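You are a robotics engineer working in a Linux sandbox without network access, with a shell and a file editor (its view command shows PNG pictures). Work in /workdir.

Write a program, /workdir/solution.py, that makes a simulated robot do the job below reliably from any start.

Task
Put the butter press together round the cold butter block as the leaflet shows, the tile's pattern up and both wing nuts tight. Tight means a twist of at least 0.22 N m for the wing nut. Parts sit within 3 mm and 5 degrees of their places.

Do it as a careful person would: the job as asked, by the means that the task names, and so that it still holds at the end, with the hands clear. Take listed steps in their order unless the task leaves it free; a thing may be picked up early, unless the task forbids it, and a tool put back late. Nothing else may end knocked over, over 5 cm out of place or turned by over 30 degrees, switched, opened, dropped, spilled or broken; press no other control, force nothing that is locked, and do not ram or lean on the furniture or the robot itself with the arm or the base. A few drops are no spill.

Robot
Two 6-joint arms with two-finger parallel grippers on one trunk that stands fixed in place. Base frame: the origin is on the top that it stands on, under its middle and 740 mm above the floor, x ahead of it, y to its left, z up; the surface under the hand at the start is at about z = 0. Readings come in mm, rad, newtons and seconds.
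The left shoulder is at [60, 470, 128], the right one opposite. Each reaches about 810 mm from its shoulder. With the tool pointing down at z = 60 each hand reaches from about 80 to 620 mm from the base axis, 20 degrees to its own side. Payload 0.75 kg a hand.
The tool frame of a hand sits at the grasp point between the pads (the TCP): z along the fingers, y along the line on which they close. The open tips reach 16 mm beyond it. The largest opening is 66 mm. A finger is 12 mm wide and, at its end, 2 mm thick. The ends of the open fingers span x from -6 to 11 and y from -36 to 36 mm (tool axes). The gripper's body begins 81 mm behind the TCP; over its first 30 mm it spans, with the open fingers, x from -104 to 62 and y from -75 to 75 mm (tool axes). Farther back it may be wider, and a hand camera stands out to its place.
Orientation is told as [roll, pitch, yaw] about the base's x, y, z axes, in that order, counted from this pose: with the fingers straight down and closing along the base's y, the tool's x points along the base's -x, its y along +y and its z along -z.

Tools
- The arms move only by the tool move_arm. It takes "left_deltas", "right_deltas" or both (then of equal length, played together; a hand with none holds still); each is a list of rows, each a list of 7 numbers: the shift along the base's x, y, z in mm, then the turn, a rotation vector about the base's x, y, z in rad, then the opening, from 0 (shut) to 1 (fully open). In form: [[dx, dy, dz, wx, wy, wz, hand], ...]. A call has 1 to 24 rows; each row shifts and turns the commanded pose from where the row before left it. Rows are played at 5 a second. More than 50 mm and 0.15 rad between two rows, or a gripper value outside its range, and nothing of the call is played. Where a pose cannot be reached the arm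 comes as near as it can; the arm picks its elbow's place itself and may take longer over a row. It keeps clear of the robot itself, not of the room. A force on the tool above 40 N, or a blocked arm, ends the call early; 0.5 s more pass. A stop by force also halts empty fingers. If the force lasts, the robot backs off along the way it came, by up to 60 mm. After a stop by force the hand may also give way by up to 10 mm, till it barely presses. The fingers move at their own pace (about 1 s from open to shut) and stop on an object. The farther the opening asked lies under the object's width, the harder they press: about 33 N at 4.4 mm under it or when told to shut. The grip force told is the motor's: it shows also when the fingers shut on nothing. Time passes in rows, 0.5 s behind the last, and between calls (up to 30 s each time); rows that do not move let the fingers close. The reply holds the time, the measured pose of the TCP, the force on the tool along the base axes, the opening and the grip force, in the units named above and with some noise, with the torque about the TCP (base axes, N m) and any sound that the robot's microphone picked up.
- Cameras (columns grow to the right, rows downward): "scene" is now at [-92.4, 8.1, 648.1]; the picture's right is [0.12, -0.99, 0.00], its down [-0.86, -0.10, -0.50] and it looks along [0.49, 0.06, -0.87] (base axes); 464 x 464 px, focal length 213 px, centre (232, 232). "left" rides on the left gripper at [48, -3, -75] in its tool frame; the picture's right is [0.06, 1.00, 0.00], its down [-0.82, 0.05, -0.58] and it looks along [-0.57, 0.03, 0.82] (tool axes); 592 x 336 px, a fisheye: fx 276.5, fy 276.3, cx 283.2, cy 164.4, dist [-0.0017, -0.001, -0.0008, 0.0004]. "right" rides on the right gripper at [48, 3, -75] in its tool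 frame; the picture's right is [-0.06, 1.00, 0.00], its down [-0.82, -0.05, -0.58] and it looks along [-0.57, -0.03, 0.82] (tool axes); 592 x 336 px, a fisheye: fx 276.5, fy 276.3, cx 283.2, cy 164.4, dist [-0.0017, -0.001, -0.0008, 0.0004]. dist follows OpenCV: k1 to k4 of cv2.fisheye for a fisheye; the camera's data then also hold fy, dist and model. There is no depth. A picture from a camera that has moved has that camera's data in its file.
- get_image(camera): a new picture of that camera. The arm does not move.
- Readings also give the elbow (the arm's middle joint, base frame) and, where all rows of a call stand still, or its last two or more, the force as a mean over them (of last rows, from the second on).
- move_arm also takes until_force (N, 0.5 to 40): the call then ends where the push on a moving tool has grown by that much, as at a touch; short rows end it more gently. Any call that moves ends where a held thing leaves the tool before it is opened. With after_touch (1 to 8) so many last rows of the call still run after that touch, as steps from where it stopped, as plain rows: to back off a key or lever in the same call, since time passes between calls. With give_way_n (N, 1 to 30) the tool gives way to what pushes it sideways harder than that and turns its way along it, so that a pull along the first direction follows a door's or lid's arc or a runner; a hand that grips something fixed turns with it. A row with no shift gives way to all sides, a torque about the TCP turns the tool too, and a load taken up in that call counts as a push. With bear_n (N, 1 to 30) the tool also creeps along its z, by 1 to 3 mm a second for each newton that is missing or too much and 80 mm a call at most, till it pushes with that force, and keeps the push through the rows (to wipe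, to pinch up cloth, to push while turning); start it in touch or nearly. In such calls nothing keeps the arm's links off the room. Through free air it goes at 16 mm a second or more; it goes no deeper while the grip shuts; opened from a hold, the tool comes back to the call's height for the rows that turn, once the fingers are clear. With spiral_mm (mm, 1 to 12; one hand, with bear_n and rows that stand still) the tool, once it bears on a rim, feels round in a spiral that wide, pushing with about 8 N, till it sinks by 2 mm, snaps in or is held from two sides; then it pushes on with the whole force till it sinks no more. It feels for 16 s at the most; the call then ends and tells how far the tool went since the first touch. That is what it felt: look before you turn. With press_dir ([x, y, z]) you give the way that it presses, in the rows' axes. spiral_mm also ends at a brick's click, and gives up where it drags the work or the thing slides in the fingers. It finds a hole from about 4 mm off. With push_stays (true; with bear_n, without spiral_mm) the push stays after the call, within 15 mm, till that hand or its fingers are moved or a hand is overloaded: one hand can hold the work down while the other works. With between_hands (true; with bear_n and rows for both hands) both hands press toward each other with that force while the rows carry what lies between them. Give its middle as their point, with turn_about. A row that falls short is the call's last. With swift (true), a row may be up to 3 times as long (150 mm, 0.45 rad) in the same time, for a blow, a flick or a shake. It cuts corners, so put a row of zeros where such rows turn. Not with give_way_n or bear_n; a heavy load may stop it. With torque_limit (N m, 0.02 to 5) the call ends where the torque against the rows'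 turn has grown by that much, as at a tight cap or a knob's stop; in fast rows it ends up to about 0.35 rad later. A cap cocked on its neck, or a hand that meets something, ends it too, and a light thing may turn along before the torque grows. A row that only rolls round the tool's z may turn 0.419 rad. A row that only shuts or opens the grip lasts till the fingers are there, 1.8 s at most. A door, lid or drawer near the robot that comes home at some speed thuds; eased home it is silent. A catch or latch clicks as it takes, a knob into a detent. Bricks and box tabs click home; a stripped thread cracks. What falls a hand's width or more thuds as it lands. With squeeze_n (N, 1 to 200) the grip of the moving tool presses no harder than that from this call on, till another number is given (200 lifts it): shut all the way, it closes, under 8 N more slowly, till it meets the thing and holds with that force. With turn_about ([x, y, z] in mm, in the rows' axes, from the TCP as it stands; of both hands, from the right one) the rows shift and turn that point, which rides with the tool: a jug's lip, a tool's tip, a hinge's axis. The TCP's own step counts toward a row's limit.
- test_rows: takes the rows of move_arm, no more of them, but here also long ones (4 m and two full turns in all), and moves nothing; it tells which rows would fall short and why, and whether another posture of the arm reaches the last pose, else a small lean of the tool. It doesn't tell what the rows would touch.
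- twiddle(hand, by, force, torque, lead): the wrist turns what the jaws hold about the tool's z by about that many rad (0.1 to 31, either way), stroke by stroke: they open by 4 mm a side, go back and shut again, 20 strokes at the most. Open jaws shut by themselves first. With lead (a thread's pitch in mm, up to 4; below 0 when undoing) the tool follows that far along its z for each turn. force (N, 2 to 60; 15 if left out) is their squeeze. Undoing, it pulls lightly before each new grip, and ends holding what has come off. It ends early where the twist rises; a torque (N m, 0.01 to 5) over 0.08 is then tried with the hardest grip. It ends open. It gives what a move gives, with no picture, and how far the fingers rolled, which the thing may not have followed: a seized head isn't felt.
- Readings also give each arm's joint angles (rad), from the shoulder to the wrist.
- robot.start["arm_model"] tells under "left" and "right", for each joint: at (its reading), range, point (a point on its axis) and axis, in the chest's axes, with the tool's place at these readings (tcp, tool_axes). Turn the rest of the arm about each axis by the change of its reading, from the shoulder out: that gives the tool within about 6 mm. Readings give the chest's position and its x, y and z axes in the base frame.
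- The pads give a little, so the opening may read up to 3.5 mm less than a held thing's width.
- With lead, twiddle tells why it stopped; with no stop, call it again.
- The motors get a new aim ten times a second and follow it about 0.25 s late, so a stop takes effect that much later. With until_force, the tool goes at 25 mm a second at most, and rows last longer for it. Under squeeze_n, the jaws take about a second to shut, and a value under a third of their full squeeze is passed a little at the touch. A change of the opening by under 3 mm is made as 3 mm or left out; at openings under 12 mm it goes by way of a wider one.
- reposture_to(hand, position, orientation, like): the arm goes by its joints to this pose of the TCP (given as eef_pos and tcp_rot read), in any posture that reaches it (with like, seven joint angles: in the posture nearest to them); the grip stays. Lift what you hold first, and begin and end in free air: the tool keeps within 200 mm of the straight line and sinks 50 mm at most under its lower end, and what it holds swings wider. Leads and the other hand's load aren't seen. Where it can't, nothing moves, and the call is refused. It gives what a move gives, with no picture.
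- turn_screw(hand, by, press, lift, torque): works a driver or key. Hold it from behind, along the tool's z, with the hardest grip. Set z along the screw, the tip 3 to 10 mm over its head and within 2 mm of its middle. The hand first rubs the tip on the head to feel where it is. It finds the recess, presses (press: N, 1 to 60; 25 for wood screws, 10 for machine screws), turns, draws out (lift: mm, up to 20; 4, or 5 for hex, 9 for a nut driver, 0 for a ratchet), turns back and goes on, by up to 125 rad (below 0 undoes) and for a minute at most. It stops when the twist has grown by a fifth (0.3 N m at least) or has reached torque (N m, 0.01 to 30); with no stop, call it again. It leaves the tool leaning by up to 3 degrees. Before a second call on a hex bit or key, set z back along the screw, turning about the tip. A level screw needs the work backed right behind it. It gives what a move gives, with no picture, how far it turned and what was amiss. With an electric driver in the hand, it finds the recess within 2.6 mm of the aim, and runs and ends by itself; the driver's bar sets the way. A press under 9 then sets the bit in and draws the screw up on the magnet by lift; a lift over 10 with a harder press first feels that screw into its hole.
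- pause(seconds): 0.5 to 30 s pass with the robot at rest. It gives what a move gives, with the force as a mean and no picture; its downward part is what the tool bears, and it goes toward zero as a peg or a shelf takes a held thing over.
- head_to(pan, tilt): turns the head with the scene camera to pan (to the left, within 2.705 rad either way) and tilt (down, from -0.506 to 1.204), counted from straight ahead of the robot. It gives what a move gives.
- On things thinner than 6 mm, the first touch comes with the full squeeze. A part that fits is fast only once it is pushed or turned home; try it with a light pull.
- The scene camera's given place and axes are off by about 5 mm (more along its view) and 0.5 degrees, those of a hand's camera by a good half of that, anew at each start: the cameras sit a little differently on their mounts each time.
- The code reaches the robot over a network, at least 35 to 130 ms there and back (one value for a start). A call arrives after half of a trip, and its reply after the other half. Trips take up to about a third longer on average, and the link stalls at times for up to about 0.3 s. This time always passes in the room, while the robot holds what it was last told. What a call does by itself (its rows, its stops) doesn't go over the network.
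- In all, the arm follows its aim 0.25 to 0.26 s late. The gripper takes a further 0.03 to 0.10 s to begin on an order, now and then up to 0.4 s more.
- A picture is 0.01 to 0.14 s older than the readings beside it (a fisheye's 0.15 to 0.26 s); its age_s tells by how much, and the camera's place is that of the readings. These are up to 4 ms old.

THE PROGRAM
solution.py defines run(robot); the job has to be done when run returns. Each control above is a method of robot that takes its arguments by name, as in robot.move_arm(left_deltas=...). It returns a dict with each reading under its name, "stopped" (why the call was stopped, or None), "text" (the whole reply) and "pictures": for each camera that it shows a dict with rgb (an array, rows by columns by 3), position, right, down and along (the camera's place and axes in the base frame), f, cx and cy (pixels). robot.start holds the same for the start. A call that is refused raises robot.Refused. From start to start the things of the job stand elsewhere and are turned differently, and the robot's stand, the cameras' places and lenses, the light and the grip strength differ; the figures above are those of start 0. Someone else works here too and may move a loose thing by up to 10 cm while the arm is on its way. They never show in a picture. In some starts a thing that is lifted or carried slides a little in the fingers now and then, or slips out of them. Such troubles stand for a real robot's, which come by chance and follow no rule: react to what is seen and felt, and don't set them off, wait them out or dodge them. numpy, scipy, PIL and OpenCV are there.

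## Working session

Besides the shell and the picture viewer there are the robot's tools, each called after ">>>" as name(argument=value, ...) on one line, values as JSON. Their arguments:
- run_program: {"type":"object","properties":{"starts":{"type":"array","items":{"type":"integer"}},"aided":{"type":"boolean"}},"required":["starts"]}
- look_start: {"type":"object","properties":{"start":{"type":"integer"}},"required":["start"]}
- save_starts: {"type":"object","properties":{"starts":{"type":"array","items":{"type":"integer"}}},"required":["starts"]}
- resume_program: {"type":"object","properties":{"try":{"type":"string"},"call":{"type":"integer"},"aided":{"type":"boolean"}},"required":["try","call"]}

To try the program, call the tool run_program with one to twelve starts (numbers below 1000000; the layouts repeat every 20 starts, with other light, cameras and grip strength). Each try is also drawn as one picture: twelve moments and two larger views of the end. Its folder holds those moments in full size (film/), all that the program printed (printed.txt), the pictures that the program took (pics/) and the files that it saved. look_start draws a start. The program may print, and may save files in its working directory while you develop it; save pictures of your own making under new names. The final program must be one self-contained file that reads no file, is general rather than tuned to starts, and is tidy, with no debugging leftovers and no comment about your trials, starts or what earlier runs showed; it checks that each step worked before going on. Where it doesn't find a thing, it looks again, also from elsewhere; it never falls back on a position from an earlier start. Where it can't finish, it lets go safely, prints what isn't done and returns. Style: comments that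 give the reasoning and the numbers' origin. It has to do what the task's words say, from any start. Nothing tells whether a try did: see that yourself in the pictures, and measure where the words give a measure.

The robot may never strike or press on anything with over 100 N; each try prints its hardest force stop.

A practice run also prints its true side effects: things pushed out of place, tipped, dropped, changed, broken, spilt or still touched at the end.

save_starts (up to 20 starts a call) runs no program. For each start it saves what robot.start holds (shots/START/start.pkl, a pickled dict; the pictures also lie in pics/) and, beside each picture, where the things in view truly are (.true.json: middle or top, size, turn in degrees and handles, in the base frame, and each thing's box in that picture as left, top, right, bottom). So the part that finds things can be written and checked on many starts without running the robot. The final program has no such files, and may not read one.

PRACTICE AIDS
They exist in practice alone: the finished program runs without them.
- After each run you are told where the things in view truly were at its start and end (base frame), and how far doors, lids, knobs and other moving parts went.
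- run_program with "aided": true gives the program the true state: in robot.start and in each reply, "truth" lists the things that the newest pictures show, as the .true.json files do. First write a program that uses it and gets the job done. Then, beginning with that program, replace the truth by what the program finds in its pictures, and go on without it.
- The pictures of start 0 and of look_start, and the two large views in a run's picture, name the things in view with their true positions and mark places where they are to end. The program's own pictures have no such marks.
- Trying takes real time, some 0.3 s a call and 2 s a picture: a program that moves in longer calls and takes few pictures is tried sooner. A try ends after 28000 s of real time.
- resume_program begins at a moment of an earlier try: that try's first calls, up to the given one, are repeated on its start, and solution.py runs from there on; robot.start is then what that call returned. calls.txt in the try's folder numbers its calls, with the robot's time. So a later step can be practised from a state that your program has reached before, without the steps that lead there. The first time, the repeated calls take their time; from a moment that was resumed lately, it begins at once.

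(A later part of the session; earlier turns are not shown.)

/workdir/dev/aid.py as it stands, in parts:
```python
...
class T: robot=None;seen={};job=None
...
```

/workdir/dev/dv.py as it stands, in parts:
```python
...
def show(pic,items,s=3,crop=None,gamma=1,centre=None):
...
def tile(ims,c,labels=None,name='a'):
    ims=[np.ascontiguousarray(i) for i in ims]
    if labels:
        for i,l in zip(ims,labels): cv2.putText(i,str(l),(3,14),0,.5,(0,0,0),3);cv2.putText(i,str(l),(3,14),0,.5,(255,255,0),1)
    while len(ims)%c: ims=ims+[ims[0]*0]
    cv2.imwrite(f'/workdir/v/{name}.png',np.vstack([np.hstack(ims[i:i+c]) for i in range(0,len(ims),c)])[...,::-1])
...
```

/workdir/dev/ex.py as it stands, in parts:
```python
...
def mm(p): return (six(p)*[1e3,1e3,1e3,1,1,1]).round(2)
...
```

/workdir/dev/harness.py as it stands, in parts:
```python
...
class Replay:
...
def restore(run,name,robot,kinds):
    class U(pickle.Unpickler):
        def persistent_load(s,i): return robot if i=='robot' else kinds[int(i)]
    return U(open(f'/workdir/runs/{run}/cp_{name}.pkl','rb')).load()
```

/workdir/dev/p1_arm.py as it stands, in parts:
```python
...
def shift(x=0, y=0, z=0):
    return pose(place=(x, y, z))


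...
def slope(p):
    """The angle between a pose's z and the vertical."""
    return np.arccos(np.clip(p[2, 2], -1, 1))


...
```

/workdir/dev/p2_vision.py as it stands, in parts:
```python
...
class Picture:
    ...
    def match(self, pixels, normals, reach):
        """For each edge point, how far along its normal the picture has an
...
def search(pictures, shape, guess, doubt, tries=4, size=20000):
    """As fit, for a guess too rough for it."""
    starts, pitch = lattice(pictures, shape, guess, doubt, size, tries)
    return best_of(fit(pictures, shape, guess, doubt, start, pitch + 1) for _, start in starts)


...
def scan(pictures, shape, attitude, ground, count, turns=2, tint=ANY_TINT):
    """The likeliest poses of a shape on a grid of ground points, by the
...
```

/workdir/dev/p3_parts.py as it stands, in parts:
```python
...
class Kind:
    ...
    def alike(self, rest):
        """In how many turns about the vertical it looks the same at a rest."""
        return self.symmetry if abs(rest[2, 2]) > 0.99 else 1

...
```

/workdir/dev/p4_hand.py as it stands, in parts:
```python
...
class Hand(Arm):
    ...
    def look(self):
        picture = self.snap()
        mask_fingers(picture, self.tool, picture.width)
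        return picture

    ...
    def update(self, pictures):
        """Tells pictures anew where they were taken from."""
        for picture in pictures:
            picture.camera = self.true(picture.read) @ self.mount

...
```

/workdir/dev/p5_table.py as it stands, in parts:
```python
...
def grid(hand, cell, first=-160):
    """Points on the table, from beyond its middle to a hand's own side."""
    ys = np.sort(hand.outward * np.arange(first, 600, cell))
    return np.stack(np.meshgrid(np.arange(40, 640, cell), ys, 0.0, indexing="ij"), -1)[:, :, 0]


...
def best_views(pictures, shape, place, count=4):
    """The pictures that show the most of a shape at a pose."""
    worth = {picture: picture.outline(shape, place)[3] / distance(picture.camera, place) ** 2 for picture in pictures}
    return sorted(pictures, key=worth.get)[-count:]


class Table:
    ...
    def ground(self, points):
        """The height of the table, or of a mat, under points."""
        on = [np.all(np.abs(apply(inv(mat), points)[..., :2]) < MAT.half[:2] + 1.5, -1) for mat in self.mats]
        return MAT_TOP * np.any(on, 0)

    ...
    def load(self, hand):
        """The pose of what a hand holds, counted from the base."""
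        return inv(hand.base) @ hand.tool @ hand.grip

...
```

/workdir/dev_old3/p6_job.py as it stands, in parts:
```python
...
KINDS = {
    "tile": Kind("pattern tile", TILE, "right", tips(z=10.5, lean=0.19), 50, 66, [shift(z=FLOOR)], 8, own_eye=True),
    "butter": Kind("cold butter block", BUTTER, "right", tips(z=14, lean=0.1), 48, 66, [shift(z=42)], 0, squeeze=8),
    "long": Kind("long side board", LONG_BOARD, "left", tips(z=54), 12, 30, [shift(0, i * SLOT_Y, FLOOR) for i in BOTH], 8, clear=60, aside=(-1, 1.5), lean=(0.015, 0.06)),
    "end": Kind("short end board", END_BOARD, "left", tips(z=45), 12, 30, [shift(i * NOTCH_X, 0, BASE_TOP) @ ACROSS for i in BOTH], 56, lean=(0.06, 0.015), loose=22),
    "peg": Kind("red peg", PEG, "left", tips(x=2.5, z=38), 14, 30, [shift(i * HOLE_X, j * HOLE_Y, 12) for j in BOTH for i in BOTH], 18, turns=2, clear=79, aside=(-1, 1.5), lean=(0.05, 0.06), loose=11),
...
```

```bash
cd /workdir && cat dev/harness.py dev/aid.py dev/mock.py dev/ed.py dev/t48.py; cat dev/lg.py dev/tx.py dev/mv.py dev/dv.py
```

```text
"""records every call, so that a try can be replayed and examined offline"""
import pickle, sys, io, contextlib, traceback, time, cv2, numpy as np
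def pack(o):
    if not isinstance(o,dict) or not o.get('pictures'): return o
    o=dict(o);o['pictures']={c:dict(p,rgb=cv2.imencode('.png',p['rgb'],[cv2.IMWRITE_PNG_COMPRESSION,1])[1]) for c,p in o['pictures'].items()};return o
def unpack(o):
    if not isinstance(o,dict) or not o.get('pictures'): return o
    o=dict(o);o['pictures']={c:dict(p,rgb=cv2.imdecode(p['rgb'],1)) for c,p in o['pictures'].items()};return o
def note(s,o):
    new=o.get('truth') or []
    if new and o.get('pictures'): s.truths=new+[t for t in s.truths if not any(n['name']==t['name'] and (np.linalg.norm(np.subtract(n['centre'],t['centre']))<25 or 'base' in t['name']) for n in new)][:40]
class Rec:
    def __init__(s,robot):
        s._r=robot;s.spent={};s.start=robot.start;s.Refused=robot.Refused;s._f=open('log.pkl','wb');s.n=0;s.last=robot.start;s.truths=[];note(s,robot.start);s._w(('start',{},pack(robot.start)))
    def _w(s,x): pickle.dump(x,s._f);s._f.flush()
    def __getattr__(s,name):
        def call(**kw):
            s.n+=1
            t=time.time()
            try: o=getattr(s._r,name)(**kw);s.spent[name]=s.spent.get(name,0)+time.time()-t
            except s.Refused as e: s._w((name,kw,('refused',str(e))));raise
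            s._w((name,kw,pack(o)));s.last=o;note(s,o);return o
        return call
def load(run):
    out=[]
    with open(run if run.endswith('.pkl') else f'/workdir/runs/{run}/log.pkl','rb') as f:
        while True:
            try: out.append(pickle.load(f))
            except (EOFError,pickle.UnpicklingError): return out
class End(BaseException): pass
class Replay:
    class Refused(Exception): pass
    def __init__(s,run,upto=10**9): s.log=load(run);s.start=unpack(s.log[0][2]);s.n=0;s.upto=upto;s.last=s.start;s.truths=[];note(s,s.start)
    def __getattr__(s,name):
        def call(**kw):
            s.n+=1
            if s.n>=len(s.log) or s.n>s.upto or s.log[s.n][0]!=name: raise End(f'{s.n} {name}')
            o=s.log[s.n][2]
            if isinstance(o,tuple): raise s.Refused(o[1])
            s.last=o;note(s,o);return unpack(o)
        return call
def go(robot,fn):
    r=Rec(robot);t=time.time()
    with open('out.txt','w',buffering=1) as f, contextlib.redirect_stdout(f):
        try: fn(r)
        except Exception: traceback.print_exc(file=f)
    lines=open('out.txt').read().splitlines()
    print(f'{time.time()-t:.0f}s real, cpu {time.process_time():.0f}, mem {__import__("resource").getrusage(0).ru_maxrss//1024}',sum('Trouble' in l for l in lines),'troubles |',(lines[-1] if lines else '')[:200])

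def save(name,robot,obj,kinds):
    class P(pickle.Pickler):
        def persistent_id(s,o):
            if isinstance(o,(Rec,Replay)): return 'robot'
            for i,k in enumerate(kinds):
                if o is k: return str(i)
    with open(f'cp_{name}.pkl','wb') as f: P(f).dump(obj)
    with open('cp.txt','a') as f: print(name,robot.n,file=f)
def restore(run,name,robot,kinds):
    class U(pickle.Unpickler):
        def persistent_load(s,i): return robot if i=='robot' else kinds[int(i)]
    return U(open(f'/workdir/runs/{run}/cp_{name}.pkl','rb')).load()
from p6_job import *
import harness,sys,os
NAMES={'pattern tile':'pattern tile','butter':'cold butter block','long board':'long side board','end board':'short end board','peg':'red peg','plunger bar':'plunger bar','collar':'spacer collar','wing nut':'wing nut'}
class T: robot=None;seen={};job=None
def draw(job,picture,shape,place):
    picture.drawn=getattr(picture,'drawn',[])+[picture.outline(shape,place)[1]]
    im=cv2.resize(picture.rgb.astype(np.uint8),None,fx=2,fy=2,interpolation=cv2.INTER_CUBIC)
    for k,u in enumerate(picture.drawn):
        for a in u: cv2.circle(im,tuple(((a+.5)*2-.5).round().astype(int)),1,[(0,0,255),(255,0,255),(0,255,255)][k%3],-1)
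    cv2.imwrite(f'm_{picture.n:04d}.jpg',im[::-1,::-1,::-1],[cv2.IMWRITE_JPEG_QUALITY,80])
def truth(part):
    """the nearest true thing of that kind, as last told"""
    tr=T.robot.truths
    if part is None: return [(t['centre'],t['yaw']) for t in tr if 'base' in t['name']][:1] or ''
    ts=[t for t in tr if t['name']==NAMES[part.kind.name]]
    if not ts: return ''
    t=min(ts,key=lambda t:np.linalg.norm(t['centre']-part.middle));d=part.middle-t['centre']
    return f"T[{d[0]:.0f},{d[1]:.0f},{d[2]:.0f}|z{t['centre'][2]:.0f} y{t['yaw']:.0f} t{t.get('tilt',0):.0f}]"
_snap=Hand.snap
def snap(self):
    p=_snap(self);p.n=self.robot.n;return p
Hand.snap=snap
DEV.draw=staticmethod(draw);DEV.truth=staticmethod(truth);DEV.save=staticmethod(lambda name,job:harness.save(name,job.robot,job,KINDS))
def begin(robot):
    T.robot=robot;T.job=Job(robot);return T.job
def resume(run,name,robot):
    T.robot=robot;job=T.job=harness.restore(run,name,robot,KINDS);job.right.readings.update(robot.start);return job
def report(job):
    """true poses of the placed parts, counted from the true base"""
    tr=T.robot.truths;b=[t for t in tr if 'base' in t['name']]
    if not b: return
    B=shift(*b[0]['centre'][:2])@turn(z=np.radians(b[0]['yaw']))
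    print('TRUE',*[f"{t['name'].split()[-1][:4]}({c[0]:.0f},{c[1]:.0f},{c[2]:.0f},t{t.get('tilt',0):.0f})" for t in tr if t['name'] in NAMES.values() for c in [apply(inv(B),t['centre'])] if abs(c[0])<125 and abs(c[1])<68])
"""dry run: an ideal arm and a vision that always agrees with the guess. python3 mock.py run checkpoint [quiet]"""
from aid import *
import p4_hand,p5_table,p6_job,p2_vision
class Mock:
    class Refused(Exception): pass
    def __init__(s,run):
        s.start=harness.unpack(next(iter(harness.load(run)))[2]);s.n=0;s.truths=[];s.contact={'left':0,'right':0};s.t=0;s.worst=0
    def attach(s,job): s.job=job;s.pose={h.side:h.read() for h in job.hands};s.width={h.side:h.width for h in job.hands};s.tq=0
    def reply(s):
        o={'stopped':None,'text':'','t':s.t}
        for side,p in s.pose.items():
            o[side+'_eef_pos']=list(p[:3,3]);o[side+'_tcp_rot']=list(Rotation.from_matrix((p@inv(pointing_down()))[:3,:3]).as_euler('xyz'))
            o[side+'_gripper_width']=s.width[side];o[side+'_wrist_force']=[0,0,0];o[side+'_torque']=[0,0,s.tq]
        return o
    def move_arm(s,**kw):
        s.n+=1;stopped=None
        for h in s.job.hands:
            rows=kw.get(h.side+'_deltas',[])
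            assert len(rows)<=24
            for r in rows:
                assert np.linalg.norm(r[:3])<=50 and np.linalg.norm(r[3:6])<=0.419 and 0<=r[6]<=1,r
                p=s.pose[h.side];q=pose((turn(*r[3:6])@p)[:3,:3],p[:3,3]+r[:3]-np.array([0,0,0.5*('bear_n' in kw)]))
                s.pose[h.side]=q;s.width[h.side]=max(r[6]*66,s.contact[h.side]) if r[6]==0 else r[6]*66;s.t+=.2
                if h.stretch(q)>604: print('   STRETCH',h.side,h.stretch(q))
            if rows: s.t+=.5
        if 'torque_limit' in kw and any(p.place[2,3]<118 for p in s.job.placed[-2:]): stopped='the torque grew';s.tq=1
        return dict(s.reply(),stopped=stopped)
    def get_image(s,camera):
        s.n+=1;return dict(s.reply(),pictures=s.start['pictures'])
def agree(pictures,shape,guess,*a,**k): return Fit(guess,0.9,1,np.eye(6))
for m in (p4_hand,p5_table,p6_job): m.search=agree;m.orient=lambda *a,**k:Fit(np.eye(4),0,0,np.eye(6));m.scan=lambda *a,**k:[]
DEV.draw=DEV.save=DEV.truth=staticmethod(lambda *a:None);DEV.limit=.5
_grasp,_screw,_drag,_choose=Job.grasp,Job.screw,Job.drag,Job.choose
def grasp(self,hand,part,grip): self.robot.contact[hand.side]=grip.width-1;return _grasp(self,hand,part,grip)
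def screw(self,*a): self.robot.contact['right']=16;self.robot.tq=0;return _screw(self,*a)
def drag(self,hand,*a): self.robot.contact[hand.side]=56;return _drag(self,hand,*a)
Job.grasp,Job.screw,Job.drag=grasp,screw,drag
def make(run,cp):
    r=Mock(run);job=harness.restore(run,cp,r,KINDS);r.attach(job);T.robot=r
    job.tried=[]
    return job
if __name__=='__main__':
    job=make(sys.argv[1],sys.argv[2])
    job.persist(job.slide_base);job.assemble();print('done',job.robot.t,job.robot.n)
import sys
def rep(path, old, new):
    s=open(path).read()
    assert s.count(old)==1, (path, s.count(old), old[:70])
    open(path,'w').write(s.replace(old,new))
def span(path, first, nxt, new):
    """replace from the text `first` up to (not including) the text `nxt`"""
    s=open(path).read()
    assert s.count(first)==1,(path,s.count(first),first)
    i=s.index(first); j=s.index(nxt,i+len(first)) if nxt else len(s)
    open(path,'w').write(s[:i]+new+s[j:])
from aid import *
import dv
r=harness.Replay('039_start62')
job=begin(r)
DEV.draw=staticmethod(lambda *a:None)
hand=job.right
old=Table.sight_mat
def sm(self,hand,pictures):
    hits=scan(pictures, MAT, np.eye(4), grid(hand, 4, 140), 4)
    for m,p in hits: print('scan',m,mm(p))
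    place=hits[0][1]
    f=search(best_views(pictures, MAT, place), MAT, place, [0.005, 0.005, 0.03, 4, 4, 2]);place=f.place;print(f.score,mm(place))
    fits = {picture: fit_freely(picture, MAT, place, [0.005, 0.005, 0.005, 2, 2, 2]) for picture in pictures}
    print([(round(f.score,2),round(f.share,2)) for f in fits.values()])
    dv.tile([dv.show(p,[(MAT,place)],1) for p in pictures],3)
    print([t for t in r.truths if 'mat' in t['name']])
    raise SystemExit
Table.sight_mat=sm
job.survey()
"""python3 dev/lg.py run first last [side]: the calls of a run"""
import sys; sys.path.insert(0,'/workdir/dev')
from harness import *
np.set_printoptions(precision=1,suppress=True,linewidth=200)
L=load(sys.argv[1])
for i in range(int(sys.argv[2]),min(int(sys.argv[3])+1,len(L))):
    n,kw,o=L[i]
    if isinstance(o,tuple): print(i,n,o);continue
    s='left' if 'left_deltas' in kw or kw.get('hand')=='left' or kw.get('camera')=='left' else 'right'
    if len(sys.argv)>4 and sys.argv[4] in('left','right'): s=sys.argv[4]
    rows=kw.get(s+'_deltas',[])
    print(i,n[:4],s[0],len(rows),{k:v for k,v in kw.items() if 'deltas' not in k and k!='camera'},'t',o.get('t'),o.get(s+'_eef_pos'),'w',o.get(s+'_gripper_width'),'g',o.get(s+'_grip_force'),'F',o.get(s+'_wrist_force'),o['stopped'] or '',o.get('sound',''))
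    if 'text' in sys.argv: print('   ',o['text'][:600])
import sys;sys.path.insert(0,'/workdir/dev')
import harness,numpy as np
np.set_printoptions(precision=2,suppress=True,linewidth=170)
L=harness.load(sys.argv[1])
for n in map(int,sys.argv[2:]):
    name,kw,o=L[n]
    side=[k for k in kw if k.endswith('deltas')]
    print(n,name,{k:v for k,v in kw.items() if not k.endswith('deltas')},[ (k,len(kw[k]),np.sum(kw[k],0)[:6],kw[k][-1][6]) for k in side])
    if isinstance(o,dict):
        s=side[0][:-7] if side else 'right'
        print('   ',o[s+'_eef_pos'],o[s+'_tcp_rot'],o[s+'_joint angles'],o[s+'_gripper_width'])
        print('   ',[l for l in o['text'].splitlines() if not l.startswith(('left_','right_','t:','chest','head'))])
"""python3 dev/mv.py run glob cols scale [x0 y0 x1 y1]: tiles saved debug pictures"""
from dv import *
fs=sorted(f for g in sys.argv[2].split(',') for f in glob.glob(f'/workdir/runs/{sys.argv[1]}/{g}.jpg'));s=float(sys.argv[4]);c=[int(a) for a in sys.argv[5:]]
ims=[cv2.imread(f)[...,::-1] for f in fs];ims=[cv2.resize(i,(1184,672),interpolation=cv2.INTER_CUBIC) for i in ims]
if c: ims=[i[c[1]:c[3],c[0]:c[2]] for i in ims]
tile([cv2.resize(i,None,fx=s,fy=s,interpolation=cv2.INTER_AREA if s<1 else cv2.INTER_CUBIC) for i in ims],int(sys.argv[3]),[os.path.basename(f)[:-4] for f in fs])
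import sys; sys.path.insert(0,'/workdir/dev')
from p2_vision import *
import harness, pickle, time, glob, os
np.set_printoptions(precision=2,suppress=True,linewidth=170)
def campose(d):
    u,_,v=np.linalg.svd(np.array([d['right'],d['down'],d['along']]).T);return pose(u@v,d['position'])
def readpose(o,h): return pose(Rotation.from_euler('xyz',o[h+'_tcp_rot']).as_matrix(),o[h+'_eef_pos'])@pointing_down()
def shots(run):
    """(hand, picture data, last readings, truth, call number)"""
    L=harness.load(run);last=L[0][2];out=[]
    for i,(n,kw,o) in enumerate(L):
        if n=='get_image': out.append((kw['camera'],harness.unpack(o)['pictures'][kw['camera']],last,o.get('truth'),i))
        elif isinstance(o,dict) and 'left_eef_pos' in o: last=o
    return harness.unpack(L[0][2]),out
def show(pic,items,s=3,crop=None,gamma=1,centre=None):
    im=cv2.resize((255*(pic.rgb/255)**gamma).astype(np.uint8),None,fx=s,fy=s,interpolation=cv2.INTER_CUBIC);us=[]
    for k,(sh,M) in enumerate(items):
        u=pic.outline(sh,M)[1];us.append(u)
        for a in u: cv2.circle(im,tuple(((a+.5)*s-.5).round().astype(int)),1,[(0,0,255),(255,0,255),(0,255,255),(255,0,0)][k%4],-1)
    if crop:
        u=us[0] if centre is None else np.array([centre])
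        if len(u)==0: u=np.array([[296,168]])
        c=((u.min(0)+u.max(0))/2*s).astype(int);w,h=crop
        im=cv2.copyMakeBorder(im,h,h,w,w,0)[c[1]+h//2:c[1]+h//2+h,c[0]+w//2:c[0]+w//2+w]
    return np.ascontiguousarray(im[::-1,::-1])
def tile(ims,c,labels=None,name='a'):
    ims=[np.ascontiguousarray(i) for i in ims]
    if labels:
        for i,l in zip(ims,labels): cv2.putText(i,str(l),(3,14),0,.5,(0,0,0),3);cv2.putText(i,str(l),(3,14),0,.5,(255,255,0),1)
    while len(ims)%c: ims=ims+[ims[0]*0]
    cv2.imwrite(f'/workdir/v/{name}.png',np.vstack([np.hstack(ims[i:i+c]) for i in range(0,len(ims),c)])[...,::-1])
SURV=sorted(os.path.basename(p) for p in glob.glob('/workdir/runs/008_*'))
```

```bash
cd /workdir && cp -r dev dev_old6 && cat runs/040_start73/cp.txt && grep -n "" runs/040_start73/out.txt | sed -n '/== collar/,$p' | cut -c1-170 | head -90
```

```text
survey 44
slid 92
1 120
2 174
3 212
4 248
5 313
6 367
7 402
8 438
9 471
10 504
11 541
12 585
182:== collar [-100.    0.] call 541 t 1014.4
183: seen 0.88 [ 2. -0. -2.] slope 0.04 T[3,4,-2|z14 y37 t0]
184: grips 0.24 inf 0 False
185: near 0.88 [-0.23 -0.07  0.06]
186: shut 23.8 [ -3.3   1.4 -11.2   0.9   2.1   0.2] [-1.1 -1.4  4. ]
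187: held 0.6 0.65 [ -4.4 -34.   -0.    0.8  -0.1  -0.5]
188: hover 0 [195.6   3.9   0.6  -0.3  -1.7  35.2]
189: press [196.6   1.1   2.3  -0.2  -1.6  30.3] [ 3.4 10.5  2.7]
190:   21.4(1.1,1.3) h25.1/3
191: -> [  6.6 -25.7  28.8   0.3   0.6  24.7]
192: held 0.69 0.63 [-4.   6.9  0.   0.  -0.1  0.4]
193: hover -1.2 [201.1  -4.4   1.6   0.9  -2.9  37.6]
194: press [201.1  -5.3   2.8   0.8  -2.7  32.9] [ 3.6 10.8  1.5]
195:   23.4(1.3,1.6) d24.3 9.3(0.6,0.4) h8.8/2
196: -> [  7.8 -20.4  25.3   0.6   0.8   8.6]
197: held 0.81 0.5 [-0.5 90.6  0.  -0.5 -0.1 -0.4]
198: sits 0.62 0.9 [ 18.1 -48.5   0.1  -0.5  -0.7   2.2] T[-7,-1,1|z112 y113 t0]
199:== collar [100.   0.] call 585 t 1100.4
200: seen 0.77 [ 1. -1. -2.] slope 0.46 T[2,4,-2|z11 y64 t28]
201: grips 0.28 inf 0 False
202: near 0.08 [-1.86 -1.32  0.43]
203:Trouble: the collar is not where it was.
204:== collar [100.   0.] call 599 t 1134.2
205: found collar 0.91 [327. 102.  12.] 0.84 T[189,55,-100|z112 y113 t0]
206: seen 0.19 [  0. -17.  10.] slope 1.82 T[189,39,-90|z112 y113 t0]
207:Trouble: the collar is not where it was.
208:== collar [100.   0.] call 622 t 1190.4
209: found collar 0.58 [171. 505.  13.] 0.7 T[33,458,-99|z112 y113 t0]
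210:  ! 634  18.59
211:  ! 636  15.66
212: seen 0.41 [-7.  5.  3.] slope 1.53 T[26,463,-97|z112 y113 t0]
213:Trouble: the collar is not where it was.
214:== collar [100.   0.] call 643 t 1243.5
215: found collar 0.46 [ 44. 374.  15.] 1.88 T[-94,327,-97|z112 y113 t0]
216:  ! 656  20.54
217:  ! 658  37.68
218:Trouble: a place is out of reach.
219:== collar [100.   0.] call 665 t 1293.7
220:  ! 668  19.0
221:  ! 670  38.4
222:Trouble: a place is out of reach.
223:== collar [100.   0.] call 677 t 1325.0
224:  ! 680  18.41
225:  ! 682  40.12
226:Trouble: a place is out of reach.
227:== collar [100.   0.] call 689 t 1355.9
228:  ! 692  18.65
229:  ! 694  39.22
230:Trouble: a place is out of reach.
231:== collar [100.   0.] call 701 t 1386.4
232:  ! 704  18.2
233:  ! 706  39.44
234:Trouble: a place is out of reach.
235:TRUE tile(1,0,32,t0) bloc(-2,0,59,t0) boar(1,34,54,t0) boar(57,-0,58,t0) coll(100,-1,112,t0) boar(0,-34,54,t0) boar(-56,1,58,t0) peg(28,47,43,t0) peg(-26,48,43,t0) pe
236:Traceback (most recent call last):
237:  File "/workdir/dev/harness.py", line 45, in go
238:    try: fn(r)
239:         ~~^^^
240:  File "solution.py", line 29, in main
241:    try: job.assemble()
242:         ~~~~~~~~~~~~^^
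243:  File "/workdir/dev/p6_job.py", line 543, in assemble
244:    self.persist(self.fit_part, kind, seat)
245:    ~~~~~~~~~~~~^^^^^^^^^^^^^^^^^^^^^^^^^^^
246:  File "/workdir/dev/p6_job.py", line 538, in persist
247:    raise Mishap("too many attempts have failed")
248:p1_arm.Mishap: too many attempts have failed
```

```bash
cd /workdir/dev && cat > t60.py <<'E'
from aid import *
import dv
L=harness.load('040_start73')
for i in range(583,665):
    n,kw,o=L[i]
    if n=='get_image':
        print(i,kw['camera'],[(t['centre'],t.get('tilt')) for t in o.get('truth',[]) if 'collar' in t['name']], [round(x) for x in L[i-1][2].get(kw['camera']+'_eef_pos',[])])
print([ (t['name'],t['centre'],t['size'],t['yaw']) for t in L[0][2]['truth'] if 'mat' in t['name'] or 'table' in t['name'] or 'hold' in t['name']])
print([t['name'] for t in L[0][2]['truth']])
E
python3 t60.py; ls ../runs/040_start73 | head -30; ls ../runs/040_start73/pics | head -5; cat ../runs/040_start73/printed.txt | tail -30
```

```text
585 right [([138.0, 47.0, 112.0], 0), ([499.0, -438.0, 11.0], 28)] [132, 0, 170]
588 right [([138.0, 47.0, 112.0], 0), ([499.0, -438.0, 11.0], 28)] [476, -435, 94]
590 right [([138.0, 47.0, 112.0], 0), ([499.0, -438.0, 11.0], 28)] [503, -455, 92]
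594 right [([138.0, 47.0, 112.0], 0), ([559.0, -494.0, 6.0], 0)] [509, -436, 39]
599 right [([138.0, 47.0, 112.0], 0), ([559.0, -494.0, 6.0], 0)] [261, -170, 223]
601 right [([138.0, 47.0, 112.0], 0), ([559.0, -494.0, 6.0], 0)] [419, -363, 225]
603 right [([138.0, 47.0, 112.0], 0), ([559.0, -494.0, 6.0], 0)] [378, -384, 242]
605 right [([138.0, 47.0, 112.0], 0), ([559.0, -494.0, 6.0], 0)] [308, -319, 224]
608 right [([138.0, 47.0, 112.0], 0), ([559.0, -494.0, 6.0], 0)] [365, -166, 251]
610 right [([138.0, 47.0, 112.0], 0), ([559.0, -494.0, 6.0], 0)] [199, -355, 246]
613 left [([138.0, 47.0, 112.0], 0), ([559.0, -494.0, 6.0], 0)] [312, 112, 92]
615 left [([138.0, 47.0, 112.0], 0), ([559.0, -494.0, 6.0], 0)] [343, 104, 92]
622 right [([138.0, 47.0, 112.0], 0), ([559.0, -494.0, 6.0], 0)] [232, -146, 234]
625 left [([138.0, 47.0, 112.0], 0), ([559.0, -494.0, 6.0], 0)] [292, 130, 232]
627 left [([138.0, 47.0, 112.0], 0), ([559.0, -494.0, 6.0], 0)] [352, 154, 246]
629 left [([138.0, 47.0, 112.0], 0), ([559.0, -494.0, 6.0], 0)] [245, 151, 227]
631 left [([138.0, 47.0, 112.0], 0), ([559.0, -494.0, 6.0], 0)] [208, 94, 226]
633 left [([138.0, 47.0, 112.0], 0), ([559.0, -494.0, 6.0], 0)] [261, 183, 234]
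635 left [([138.0, 47.0, 112.0], 0), ([559.0, -494.0, 6.0], 0)] [162, 483, 107]
637 left [([138.0, 47.0, 112.0], 0), ([559.0, -494.0, 6.0], 0)] [178, 513, 104]
643 right [([138.0, 47.0, 112.0], 0), ([559.0, -494.0, 6.0], 0)] [223, -194, 223]
646 left [([138.0, 47.0, 112.0], 0), ([559.0, -494.0, 6.0], 0)] [152, 404, 235]
648 left [([138.0, 47.0, 112.0], 0), ([559.0, -494.0, 6.0], 0)] [210, 356, 238]
650 left [([138.0, 47.0, 112.0], 0), ([559.0, -494.0, 6.0], 0)] [358, 367, 239]
652 left [([138.0, 47.0, 112.0], 0), ([559.0, -494.0, 6.0], 0)] [301, 277, 258]
654 left [([138.0, 47.0, 112.0], 0), ([559.0, -494.0, 6.0], 0)] [437, 332, 247]
657 left [([138.0, 47.0, 112.0], 0), ([559.0, -494.0, 6.0], 0)] [31, 396, 112]
[]
['butter press base', 'pattern tile', 'cold butter block', 'long side board', 'short end board', 'spacer collar', 'long side board', 'short end board', 'spacer collar', 'red peg', 'red peg', 'red peg', 'red peg', 'plunger bar', 'wing nut', 'wing nut']
calls.txt
cp.txt
cp_1.pkl
cp_10.pkl
cp_11.pkl
cp_12.pkl
cp_2.pkl
cp_3.pkl
cp_4.pkl
cp_5.pkl
cp_6.pkl
cp_7.pkl
cp_8.pkl
cp_9.pkl
cp_slid.pkl
cp_survey.pkl
film
film.png
log.pkl
m_0046.jpg
m_0073.jpg
m_0074.jpg
m_0078.jpg
m_0091.jpg
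m_0092.jpg
m_0096.jpg
m_0098.jpg
m_0102.jpg
m_0110.jpg
m_0115.jpg
000_left.json
000_left.png
000_right.json
000_right.png
000_scene.json
1782s real, cpu 73, mem 214 8 troubles | p1_arm.Mishap: too many attempts have failed
```

```bash
cd /workdir/dev && cat > t61.py <<'E'
from aid import *
import dv
run='040_start73'
L=harness.load(run)
r=harness.Replay(run);job=harness.restore(run,'12',r,KINDS);T.robot=r
def pic(i):
    hand=job.right if L[i][1]['camera']=='right' else job.left
    j=i-1
    while 'left_eef_pos' not in L[j][2] or L[j][0]=='get_image': j-=1
    hand.readings.update(L[j][2]);r.n=i-1
    return hand.look()
P=[pic(i) for i in (594,601,603,605,608,610)]
true=shift(559,-494,0)
dv.tile([dv.show(p,[(COLLAR,true)],1) for p in P],2)
kind=KINDS[6]
g=grid(job.right,2);g[...,2]=job.ground(g)
for rest,_ in kind.rests:
  for m,p in scan(P[1:],COLLAR,rest,g,5,min(kind.alike(rest),2),kind.tint): 
    f=search(best_views(P[1:],COLLAR,p),COLLAR,p,[.12,.12,.06,2,2,2],2,3000);print(round(m,2),p[:3,3],round(f.score,2),round(f.share,2),f.place[:3,3],slope(f.place))
f=search(best_views(P[1:],COLLAR,true),COLLAR,true,[.12,.12,.06,3,3,2],2,3000);print(f.score,f.share,f.place[:3,3])
print([mm(m) for m in job.mats])
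E
python3 t61.py
```

```text
0.57 [ 562. -488.    0.] 0.75 1.0 [ 561.36 -488.4     0.35] 0.026371131249548988
0.31 [610. 120.   0.] 0.46 1.0 [607.59 125.73   2.87] 0.13586645335462352
0.31 [602.  40.   0.] 0.45 1.0 [604.88  37.97  -0.87] 0.0933823805102275
0.29 [ 506. -340.    0.] 0.39 1.0 [ 502.34 -341.09    1.66] 0.2248041576028851
0.28 [562. 120.   0.] 0.37 1.0 [557.73 123.57  -0.41] 0.2296174534245697
0.54 [ 553.65 -479.93    6.78] 0.75 1.0 [ 560.87 -487.98    0.78] 0.041866701682599684
0.39 [595.65  38.07   6.78] 0.55 1.0 [597.76  36.84   8.74] 0.6437553806624668
0.36 [607.65 126.07   6.78] 0.58 1.0 [609.23 127.65  10.2 ] 0.32996849791713007
0.35 [578.79  34.97   6.78] 0.62 1.0 [576.64  29.89   0.12] 0.8348270969772641
0.34 [322.    99.14   6.78] 0.4 1.0 [318.83  96.56   5.37] 0.5692929328856811
0.7 [582.93  27.21  12.98] 0.58 1.0 [582.84  24.67  10.83] 1.4360377609267532
0.65 [552.93 113.21  12.98] 0.47 1.0 [554.15 110.59   9.97] 1.3729555910230302
0.64 [593.89 128.37  12.98] 0.44 1.0 [595.43 123.95   9.48] 1.2465867330432625
0.6 [167.79 -53.58  12.98] 0.19 1.0 [164.57 -56.25  14.35] 1.7857607143823582
0.59 [210.75 -63.95  12.98] 0.25 0.9 [209.5  -63.83  12.04] 1.5723644178643064
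0.7526396472965343 1.0 [ 561.36 -488.42    0.34]
[array([   0. ,    0. , 1772.7,  338.7, -381.1,   -1.3]), array([   0. ,    0. , 1467.7,  331.8,  252.5,   -3.7])]
```

View /workdir/v/a.png

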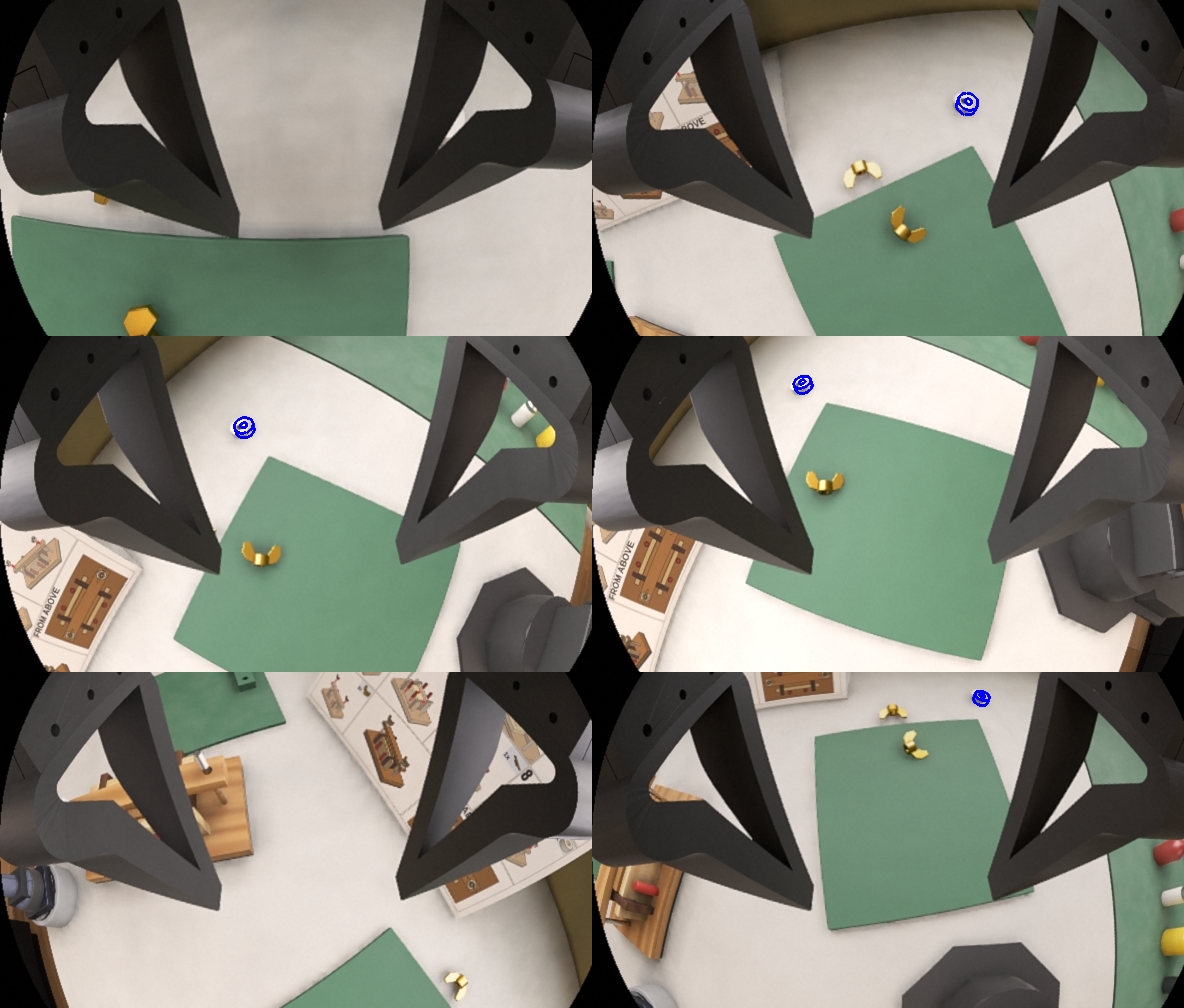

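```bash
cd /workdir && for s in 78 79 80 81 82 83; do echo "#### $s"; grep -E "^==|DROPPED|grips|GAVE|no grip" runs/040_start$s/out.txt | cut -c1-150 | awk '/^==/{h=$0;next} /DROPPED/{d=$0;next} /grips/{g=$0;next} /no grip/{if(h!=ph)print h" |"g"\n    "d; ph=h} /GAVE/{print}' | awk '!s[$0]++' | grep -v "again call" | head -12; done; cat dev/t54.py
```

```text
#### 78
== end board drop call 340 t 0 | grips inf 93.11 13.2 False
     DROPPED [([189.0, -306.0, 14.0], 68.0, 10)]
== end board drop call 366 t 0 | grips inf 100.41 13.2 False
== end board drop call 380 t 0 | grips inf 96.36 13.2 False
== end board drop call 394 t 0 | grips inf 96.08 13.2 False
== end board drop call 408 t 0 | grips inf 92.5 13.2 False
== end board drop call 422 t 0 | grips inf 101.81 13.2 False
== end board drop call 436 t 0 | grips inf 92.89 13.2 False
GAVE UP end board
GAVE UP collar
#### 79
== peg drop call 858 t 0 | grips inf 121.64 13.8 False
     DROPPED [([356.0, -228.0, 23.0], -91.0, 0)]
== peg drop call 916 t 0 | grips inf 150.61 13.8 True
== peg drop call 930 t 0 | grips inf 143.0 13.8 True
== peg drop call 944 t 0 | grips inf 139.23 13.8 True
== peg drop call 958 t 0 | grips inf 156.8 13.8 False
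GAVE UP peg
#### 80
     DROPPED [([324.0, 296.0, 36.0], -105.0, 0), ([345.0, 286.0, 36.0], -105.0, 0)]
GAVE UP end board
     DROPPED [([215.0, -220.0, 23.0], 11.0, 7)]
== wing nut drop call 560 t 0 | grips 34.24 0.15 44.0 False
#### 81
#### 82
GAVE UP end board
#### 83
== collar drop call 555 t 0 | grips 141.64 128.73 26.0 False
     DROPPED [([366.0, -118.0, 16.0], -105.0, 117), ([510.0, -185.0, 17.0], 116.0, 90)]
== collar drop call 566 t 0 | grips 134.75 117.14 26.0 False
== collar drop call 577 t 0 | grips 143.49 133.55 26.0 False
== collar drop call 588 t 0 | grips 134.03 122.82 26.0 False
== collar drop call 599 t 0 | grips 139.04 129.08 26.0 False
== collar drop call 608 t 0 | grips 136.12 131.8 26.0 False
== collar drop call 618 t 0 | grips 139.81 129.26 26.0 False
== collar drop call 629 t 0 | grips 139.28 119.62 26.0 False
GAVE UP collar
GAVE UP long board
== pattern tile drop call 944 t 0 | grips inf 12.1 49.2 False
"""real slips: where they happened"""
from aid import *
import glob
n=0
for d in sorted(glob.glob('/workdir/runs/03[3-9]_*')+glob.glob('/workdir/runs/04*_*')):
    run=d.split('/')[-1]
    try: L=harness.load(run)
    except Exception: continue
    g={};out=[];k=0
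    for i,(nm,kw,o) in enumerate(L):
        if nm!='move_arm' or not isinstance(o,dict): continue
        s='left' if 'left_deltas' in kw else 'right';rows=kw[s+'_deltas']
        if rows[-1][6]>0: g.pop(s,None);continue
        if 'squeeze_n' in kw:
            if o[s+'_gripper_width']>5 and o[s+'_eef_pos'][2]<100: g[s]=o;k+=1
        elif s in g and ('left the tool' in (o['stopped'] or '') or o[s+'_gripper_width']<3):
            a=g.pop(s);w=a[s+'_gripper_width'];dv=np.subtract(o[s+'_eef_pos'],a[s+'_eef_pos'])
            if not 40<w<44: out.append(f"#{k} w{w:.0f} xy{np.hypot(*dv[:2]):.0f} z{dv[2]:.0f} t{o['t']-a['t']:.1f}")
    if k>8: n+=1
    if out: print(run,k,out)
print(n)
```

```bash
cd /workdir && for d in runs/039_* runs/040_start{62,65,72,73,74,75}; do echo "$d: $(grep -B400 -h 'Trouble' $d/out.txt | grep -E '^==|Trouble' | awk '/^==/{h=$2" "$3;next}{printf "[%s: %s] ",h,substr($0,10,38)}' | cut -c1-330)"; done
```

```text
runs/039_start100: 
runs/039_start61: [wing nut: stopped in row 5 (right hand): the hel] [wing nut: stopped in row 4 (right hand): the hel] [wing nut: stopped in row 4 (right hand): the hel] [wing nut: stopped in row 4 (right hand): the hel] [wing nut: stopped in row 4 (right hand): the hel] [screw 0.4: the fingers did not close on a wing nu] [screw -4.0: the finger
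runs/039_start62: 
runs/039_start63: [peg [-28.: the peg is not in its place.] [wing nut: stopped in row 8 (right hand): the hel] [wing nut: stopped in row 8 (right hand): the hel] [wing nut: stopped in row 7 (right hand): the hel] [wing nut: the base is not where it was.] [wing nut: the base is not where it was.] [screw -4.0: the fingers did not close on a wing nu
runs/039_start64: [screw -4.0: the fingers did not close on a wing nu] [screw -4.0: the fingers did not close on a wing nu] [screw -4.0: the fingers did not close on a wing nu] [screw -4.0: the fingers did not close on a wing nu] [screw -4.0: the fingers did not close on a wing nu] [screw -4.0: the fingers did not close on a wing nu] [screw -4.0:
runs/039_start65: [pattern tile: the fingers did not close on the patte] [pattern tile: the fingers did not close on the patte] [pattern tile: the fingers did not close on the patte] [pattern tile: the fingers did not close on the patte] [pattern tile: the fingers did not close on the patte] [pattern tile: the fingers did not close on the patte] 
runs/039_start66: [collar [-100.: the collar is not where it was.] [wing nut: stopped in row 5 (right hand): the hel] 
runs/039_start67: [wing nut: the fingers did not close on the wing ] [wing nut: the fingers did not close on the wing ] [wing nut: the fingers did not close on the wing ] [screw -4.0: the fingers did not close on a wing nu] 
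runs/039_start68: [wing nut: stopped in row 5 (right hand): the hel] [wing nut: stopped in row 5 (right hand): the hel] [wing nut: stopped in row 5 (right hand): the hel] [wing nut: stopped in row 10 (right hand): the he] [wing nut: stopped in row 5 (right hand): the hel] [screw 0.4: the fingers did not close on a wing nu] [screw 0.4: the fingers
runs/039_start69: [peg [28.: stopped in row 5 (left hand): the forc] [peg [28.: the base is nowhere to be seen.] [peg [28.: the base is nowhere to be seen.] [peg [28.: the base is nowhere to be seen.] [peg [28.: the peg is not where it was.] [peg [28.: a peg is nowhere to be seen.] [peg [28.: a peg is nowhere to be seen.] [peg [28.: a peg is nowh
runs/039_start70: [wing nut: stopped in row 5 (right hand): the hel] [wing nut: stopped in row 5 (right hand): the hel] [wing nut: stopped in row 5 (right hand): the hel] 
runs/039_start71: [long board: stopped in row 5 (left hand): the held] [peg [28.: the base is not where it was.] [screw 0.4: the fingers did not close on a wing nu] [screw 0.4: the fingers did not close on a wing nu] [screw 0.4: the fingers did not close on a wing nu] [screw -4.0: the fingers did not close on a wing nu] [screw -4.0: the fingers d
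runs/040_start62: [wing nut: stopped in row 4 (right hand): the hel] 
runs/040_start65: 
runs/040_start72: 
runs/040_start73: [collar [100.: the collar is not where it was.] [collar [100.: the collar is not where it was.] [collar [100.: the collar is not where it was.] [collar [100.: a place is out of reach.] [collar [100.: a place is out of reach.] [collar [100.: a place is out of reach.] [collar [100.: a place is out of reach.] [collar [100.: a place
runs/040_start74: [wing nut: stopped in row 24 (right hand): the he] 
runs/040_start75: [wing nut: the wing nut is not where it was.] 
```

```bash
cd /workdir && cat > dev/st.py <<'E'
"""score statistics: python3 dev/st.py glob..."""
import sys,glob,re,collections,numpy as np
S=collections.defaultdict(list)
for g in sys.argv[1:]:
  for d in sorted(glob.glob('/workdir/runs/'+g)):
    k=None
    for l in open(d+'/out.txt'):
        w=l.split()
        if l.startswith('=='): k=re.split(r'\[|drop|again|call|\d|None',l[3:])[0].strip()
        elif w and w[0] in('seen','near','held','sits','nut'): S[k,w[0]].append(float(w[1]))
        elif w and w[0]=='found':
            m=re.match(r' found (\D+) ([\d.]+)',l);S[m[1],'found'].append(float(m[2]))
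for (k,w),v in sorted(S.items()): v=np.sort(v);print(f'{k:13s}{w:6s}n={len(v):3d}',v[:9],'med',np.median(v).round(2))
E
python3 dev/st.py '039_*' '040_start[67][2-5]'
```

```text
butter       found n= 16 [0.46 0.53 0.62 0.64 0.64 0.65 0.66 0.66 0.7 ] med 0.68
butter       held  n= 38 [0.63 0.65 0.65 0.66 0.67 0.68 0.69 0.69 0.69] med 0.74
butter       near  n= 16 [0.56 0.59 0.65 0.67 0.78 0.79 0.8  0.81 0.83] med 0.82
butter       seen  n= 16 [0.49 0.52 0.57 0.61 0.63 0.66 0.67 0.68 0.68] med 0.68
butter       sits  n= 16 [0.71 0.72 0.72 0.76 0.77 0.78 0.79 0.79 0.8 ] med 0.8
collar       found n= 36 [0.46 0.58 0.62 0.62 0.65 0.67 0.67 0.68 0.68] med 0.73
collar       held  n= 60 [0.49 0.51 0.55 0.55 0.56 0.57 0.58 0.59 0.6 ] med 0.69
collar       near  n= 32 [0.08 0.11 0.62 0.65 0.66 0.68 0.71 0.71 0.73] med 0.77
collar       seen  n= 34 [0.19 0.41 0.63 0.65 0.66 0.69 0.7  0.71 0.71] med 0.77
collar       sits  n= 27 [0.52 0.55 0.55 0.55 0.56 0.58 0.61 0.62 0.62] med 0.66
end board    found n= 32 [0.64 0.68 0.68 0.72 0.72 0.73 0.73 0.74 0.74] med 0.76
end board    held  n= 64 [0.55 0.57 0.57 0.6  0.62 0.64 0.66 0.67 0.67] med 0.76
end board    near  n= 30 [0.75 0.75 0.76 0.76 0.76 0.77 0.77 0.77 0.77] med 0.82
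end board    seen  n= 30 [0.69 0.69 0.69 0.71 0.71 0.72 0.72 0.73 0.73] med 0.76
end board    sits  n= 30 [0.59 0.6  0.66 0.68 0.68 0.69 0.69 0.7  0.7 ] med 0.74
long board   found n= 32 [0.62 0.69 0.72 0.73 0.73 0.74 0.74 0.75 0.75] med 0.76
long board   held  n= 63 [0.67 0.67 0.68 0.68 0.68 0.69 0.69 0.69 0.7 ] med 0.77
long board   near  n= 30 [0.82 0.85 0.87 0.89 0.9  0.91 0.91 0.91 0.91] med 0.92
long board   seen  n= 30 [0.62 0.73 0.75 0.75 0.75 0.76 0.77 0.77 0.79] med 0.8
long board   sits  n= 30 [0.72 0.76 0.77 0.77 0.78 0.78 0.79 0.79 0.79] med 0.82
pattern tile found n= 16 [0.67 0.68 0.7  0.71 0.72 0.73 0.74 0.75 0.75] med 0.75
pattern tile held  n= 29 [0.74 0.74 0.75 0.75 0.75 0.75 0.76 0.76 0.77] med 0.81
pattern tile near  n= 24 [0.79 0.82 0.83 0.84 0.85 0.85 0.85 0.85 0.85] med 0.86
pattern tile seen  n= 24 [0.59 0.6  0.68 0.7  0.7  0.71 0.71 0.71 0.72] med 0.73
pattern tile sits  n= 15 [0.77 0.79 0.79 0.81 0.81 0.83 0.83 0.85 0.86] med 0.85
peg          found n= 66 [0.38 0.59 0.62 0.62 0.63 0.63 0.64 0.64 0.65] med 0.7
peg          held  n=129 [0. 0. 0. 0. 0. 0. 0. 0. 0.] med 0.77
peg          near  n= 64 [0.68 0.75 0.75 0.77 0.78 0.78 0.79 0.79 0.79] med 0.81
peg          seen  n= 65 [0.22 0.62 0.65 0.67 0.68 0.68 0.69 0.69 0.69] med 0.72
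peg          sits  n= 69 [0.24 0.25 0.28 0.37 0.59 0.59 0.59 0.61 0.61] med 0.74
plunger bar  found n= 16 [0.66 0.67 0.68 0.71 0.72 0.73 0.76 0.76 0.77] med 0.76
plunger bar  held  n= 39 [0.66 0.66 0.66 0.69 0.69 0.69 0.72 0.72 0.72] med 0.75
plunger bar  near  n= 14 [0.82 0.87 0.87 0.87 0.88 0.88 0.88 0.89 0.89] med 0.88
plunger bar  seen  n= 14 [0.66 0.67 0.68 0.71 0.71 0.74 0.74 0.74 0.75] med 0.74
plunger bar  sits  n= 14 [0.71 0.78 0.81 0.82 0.83 0.83 0.84 0.85 0.85] med 0.84
screw        nut   n=303 [0.55 0.56 0.56 0.56 0.56 0.56 0.56 0.57 0.57] med 0.66
screw -      nut   n=194 [0.54 0.54 0.55 0.55 0.56 0.56 0.56 0.57 0.57] med 0.65
wing nut     found n= 52 [0.45 0.56 0.61 0.61 0.62 0.62 0.62 0.62 0.62] med 0.68
wing nut     held  n= 67 [0.33 0.37 0.37 0.39 0.43 0.43 0.54 0.56 0.57] med 0.65
wing nut     near  n= 83 [0.5  0.54 0.57 0.57 0.57 0.57 0.58 0.58 0.58] med 0.64
wing nut     seen  n= 84 [0.05 0.54 0.57 0.57 0.58 0.59 0.59 0.59 0.6 ] med 0.66
wing nut     sits  n= 26 [0.64 0.67 0.67 0.68 0.68 0.68 0.68 0.69 0.69] med 0.7
```

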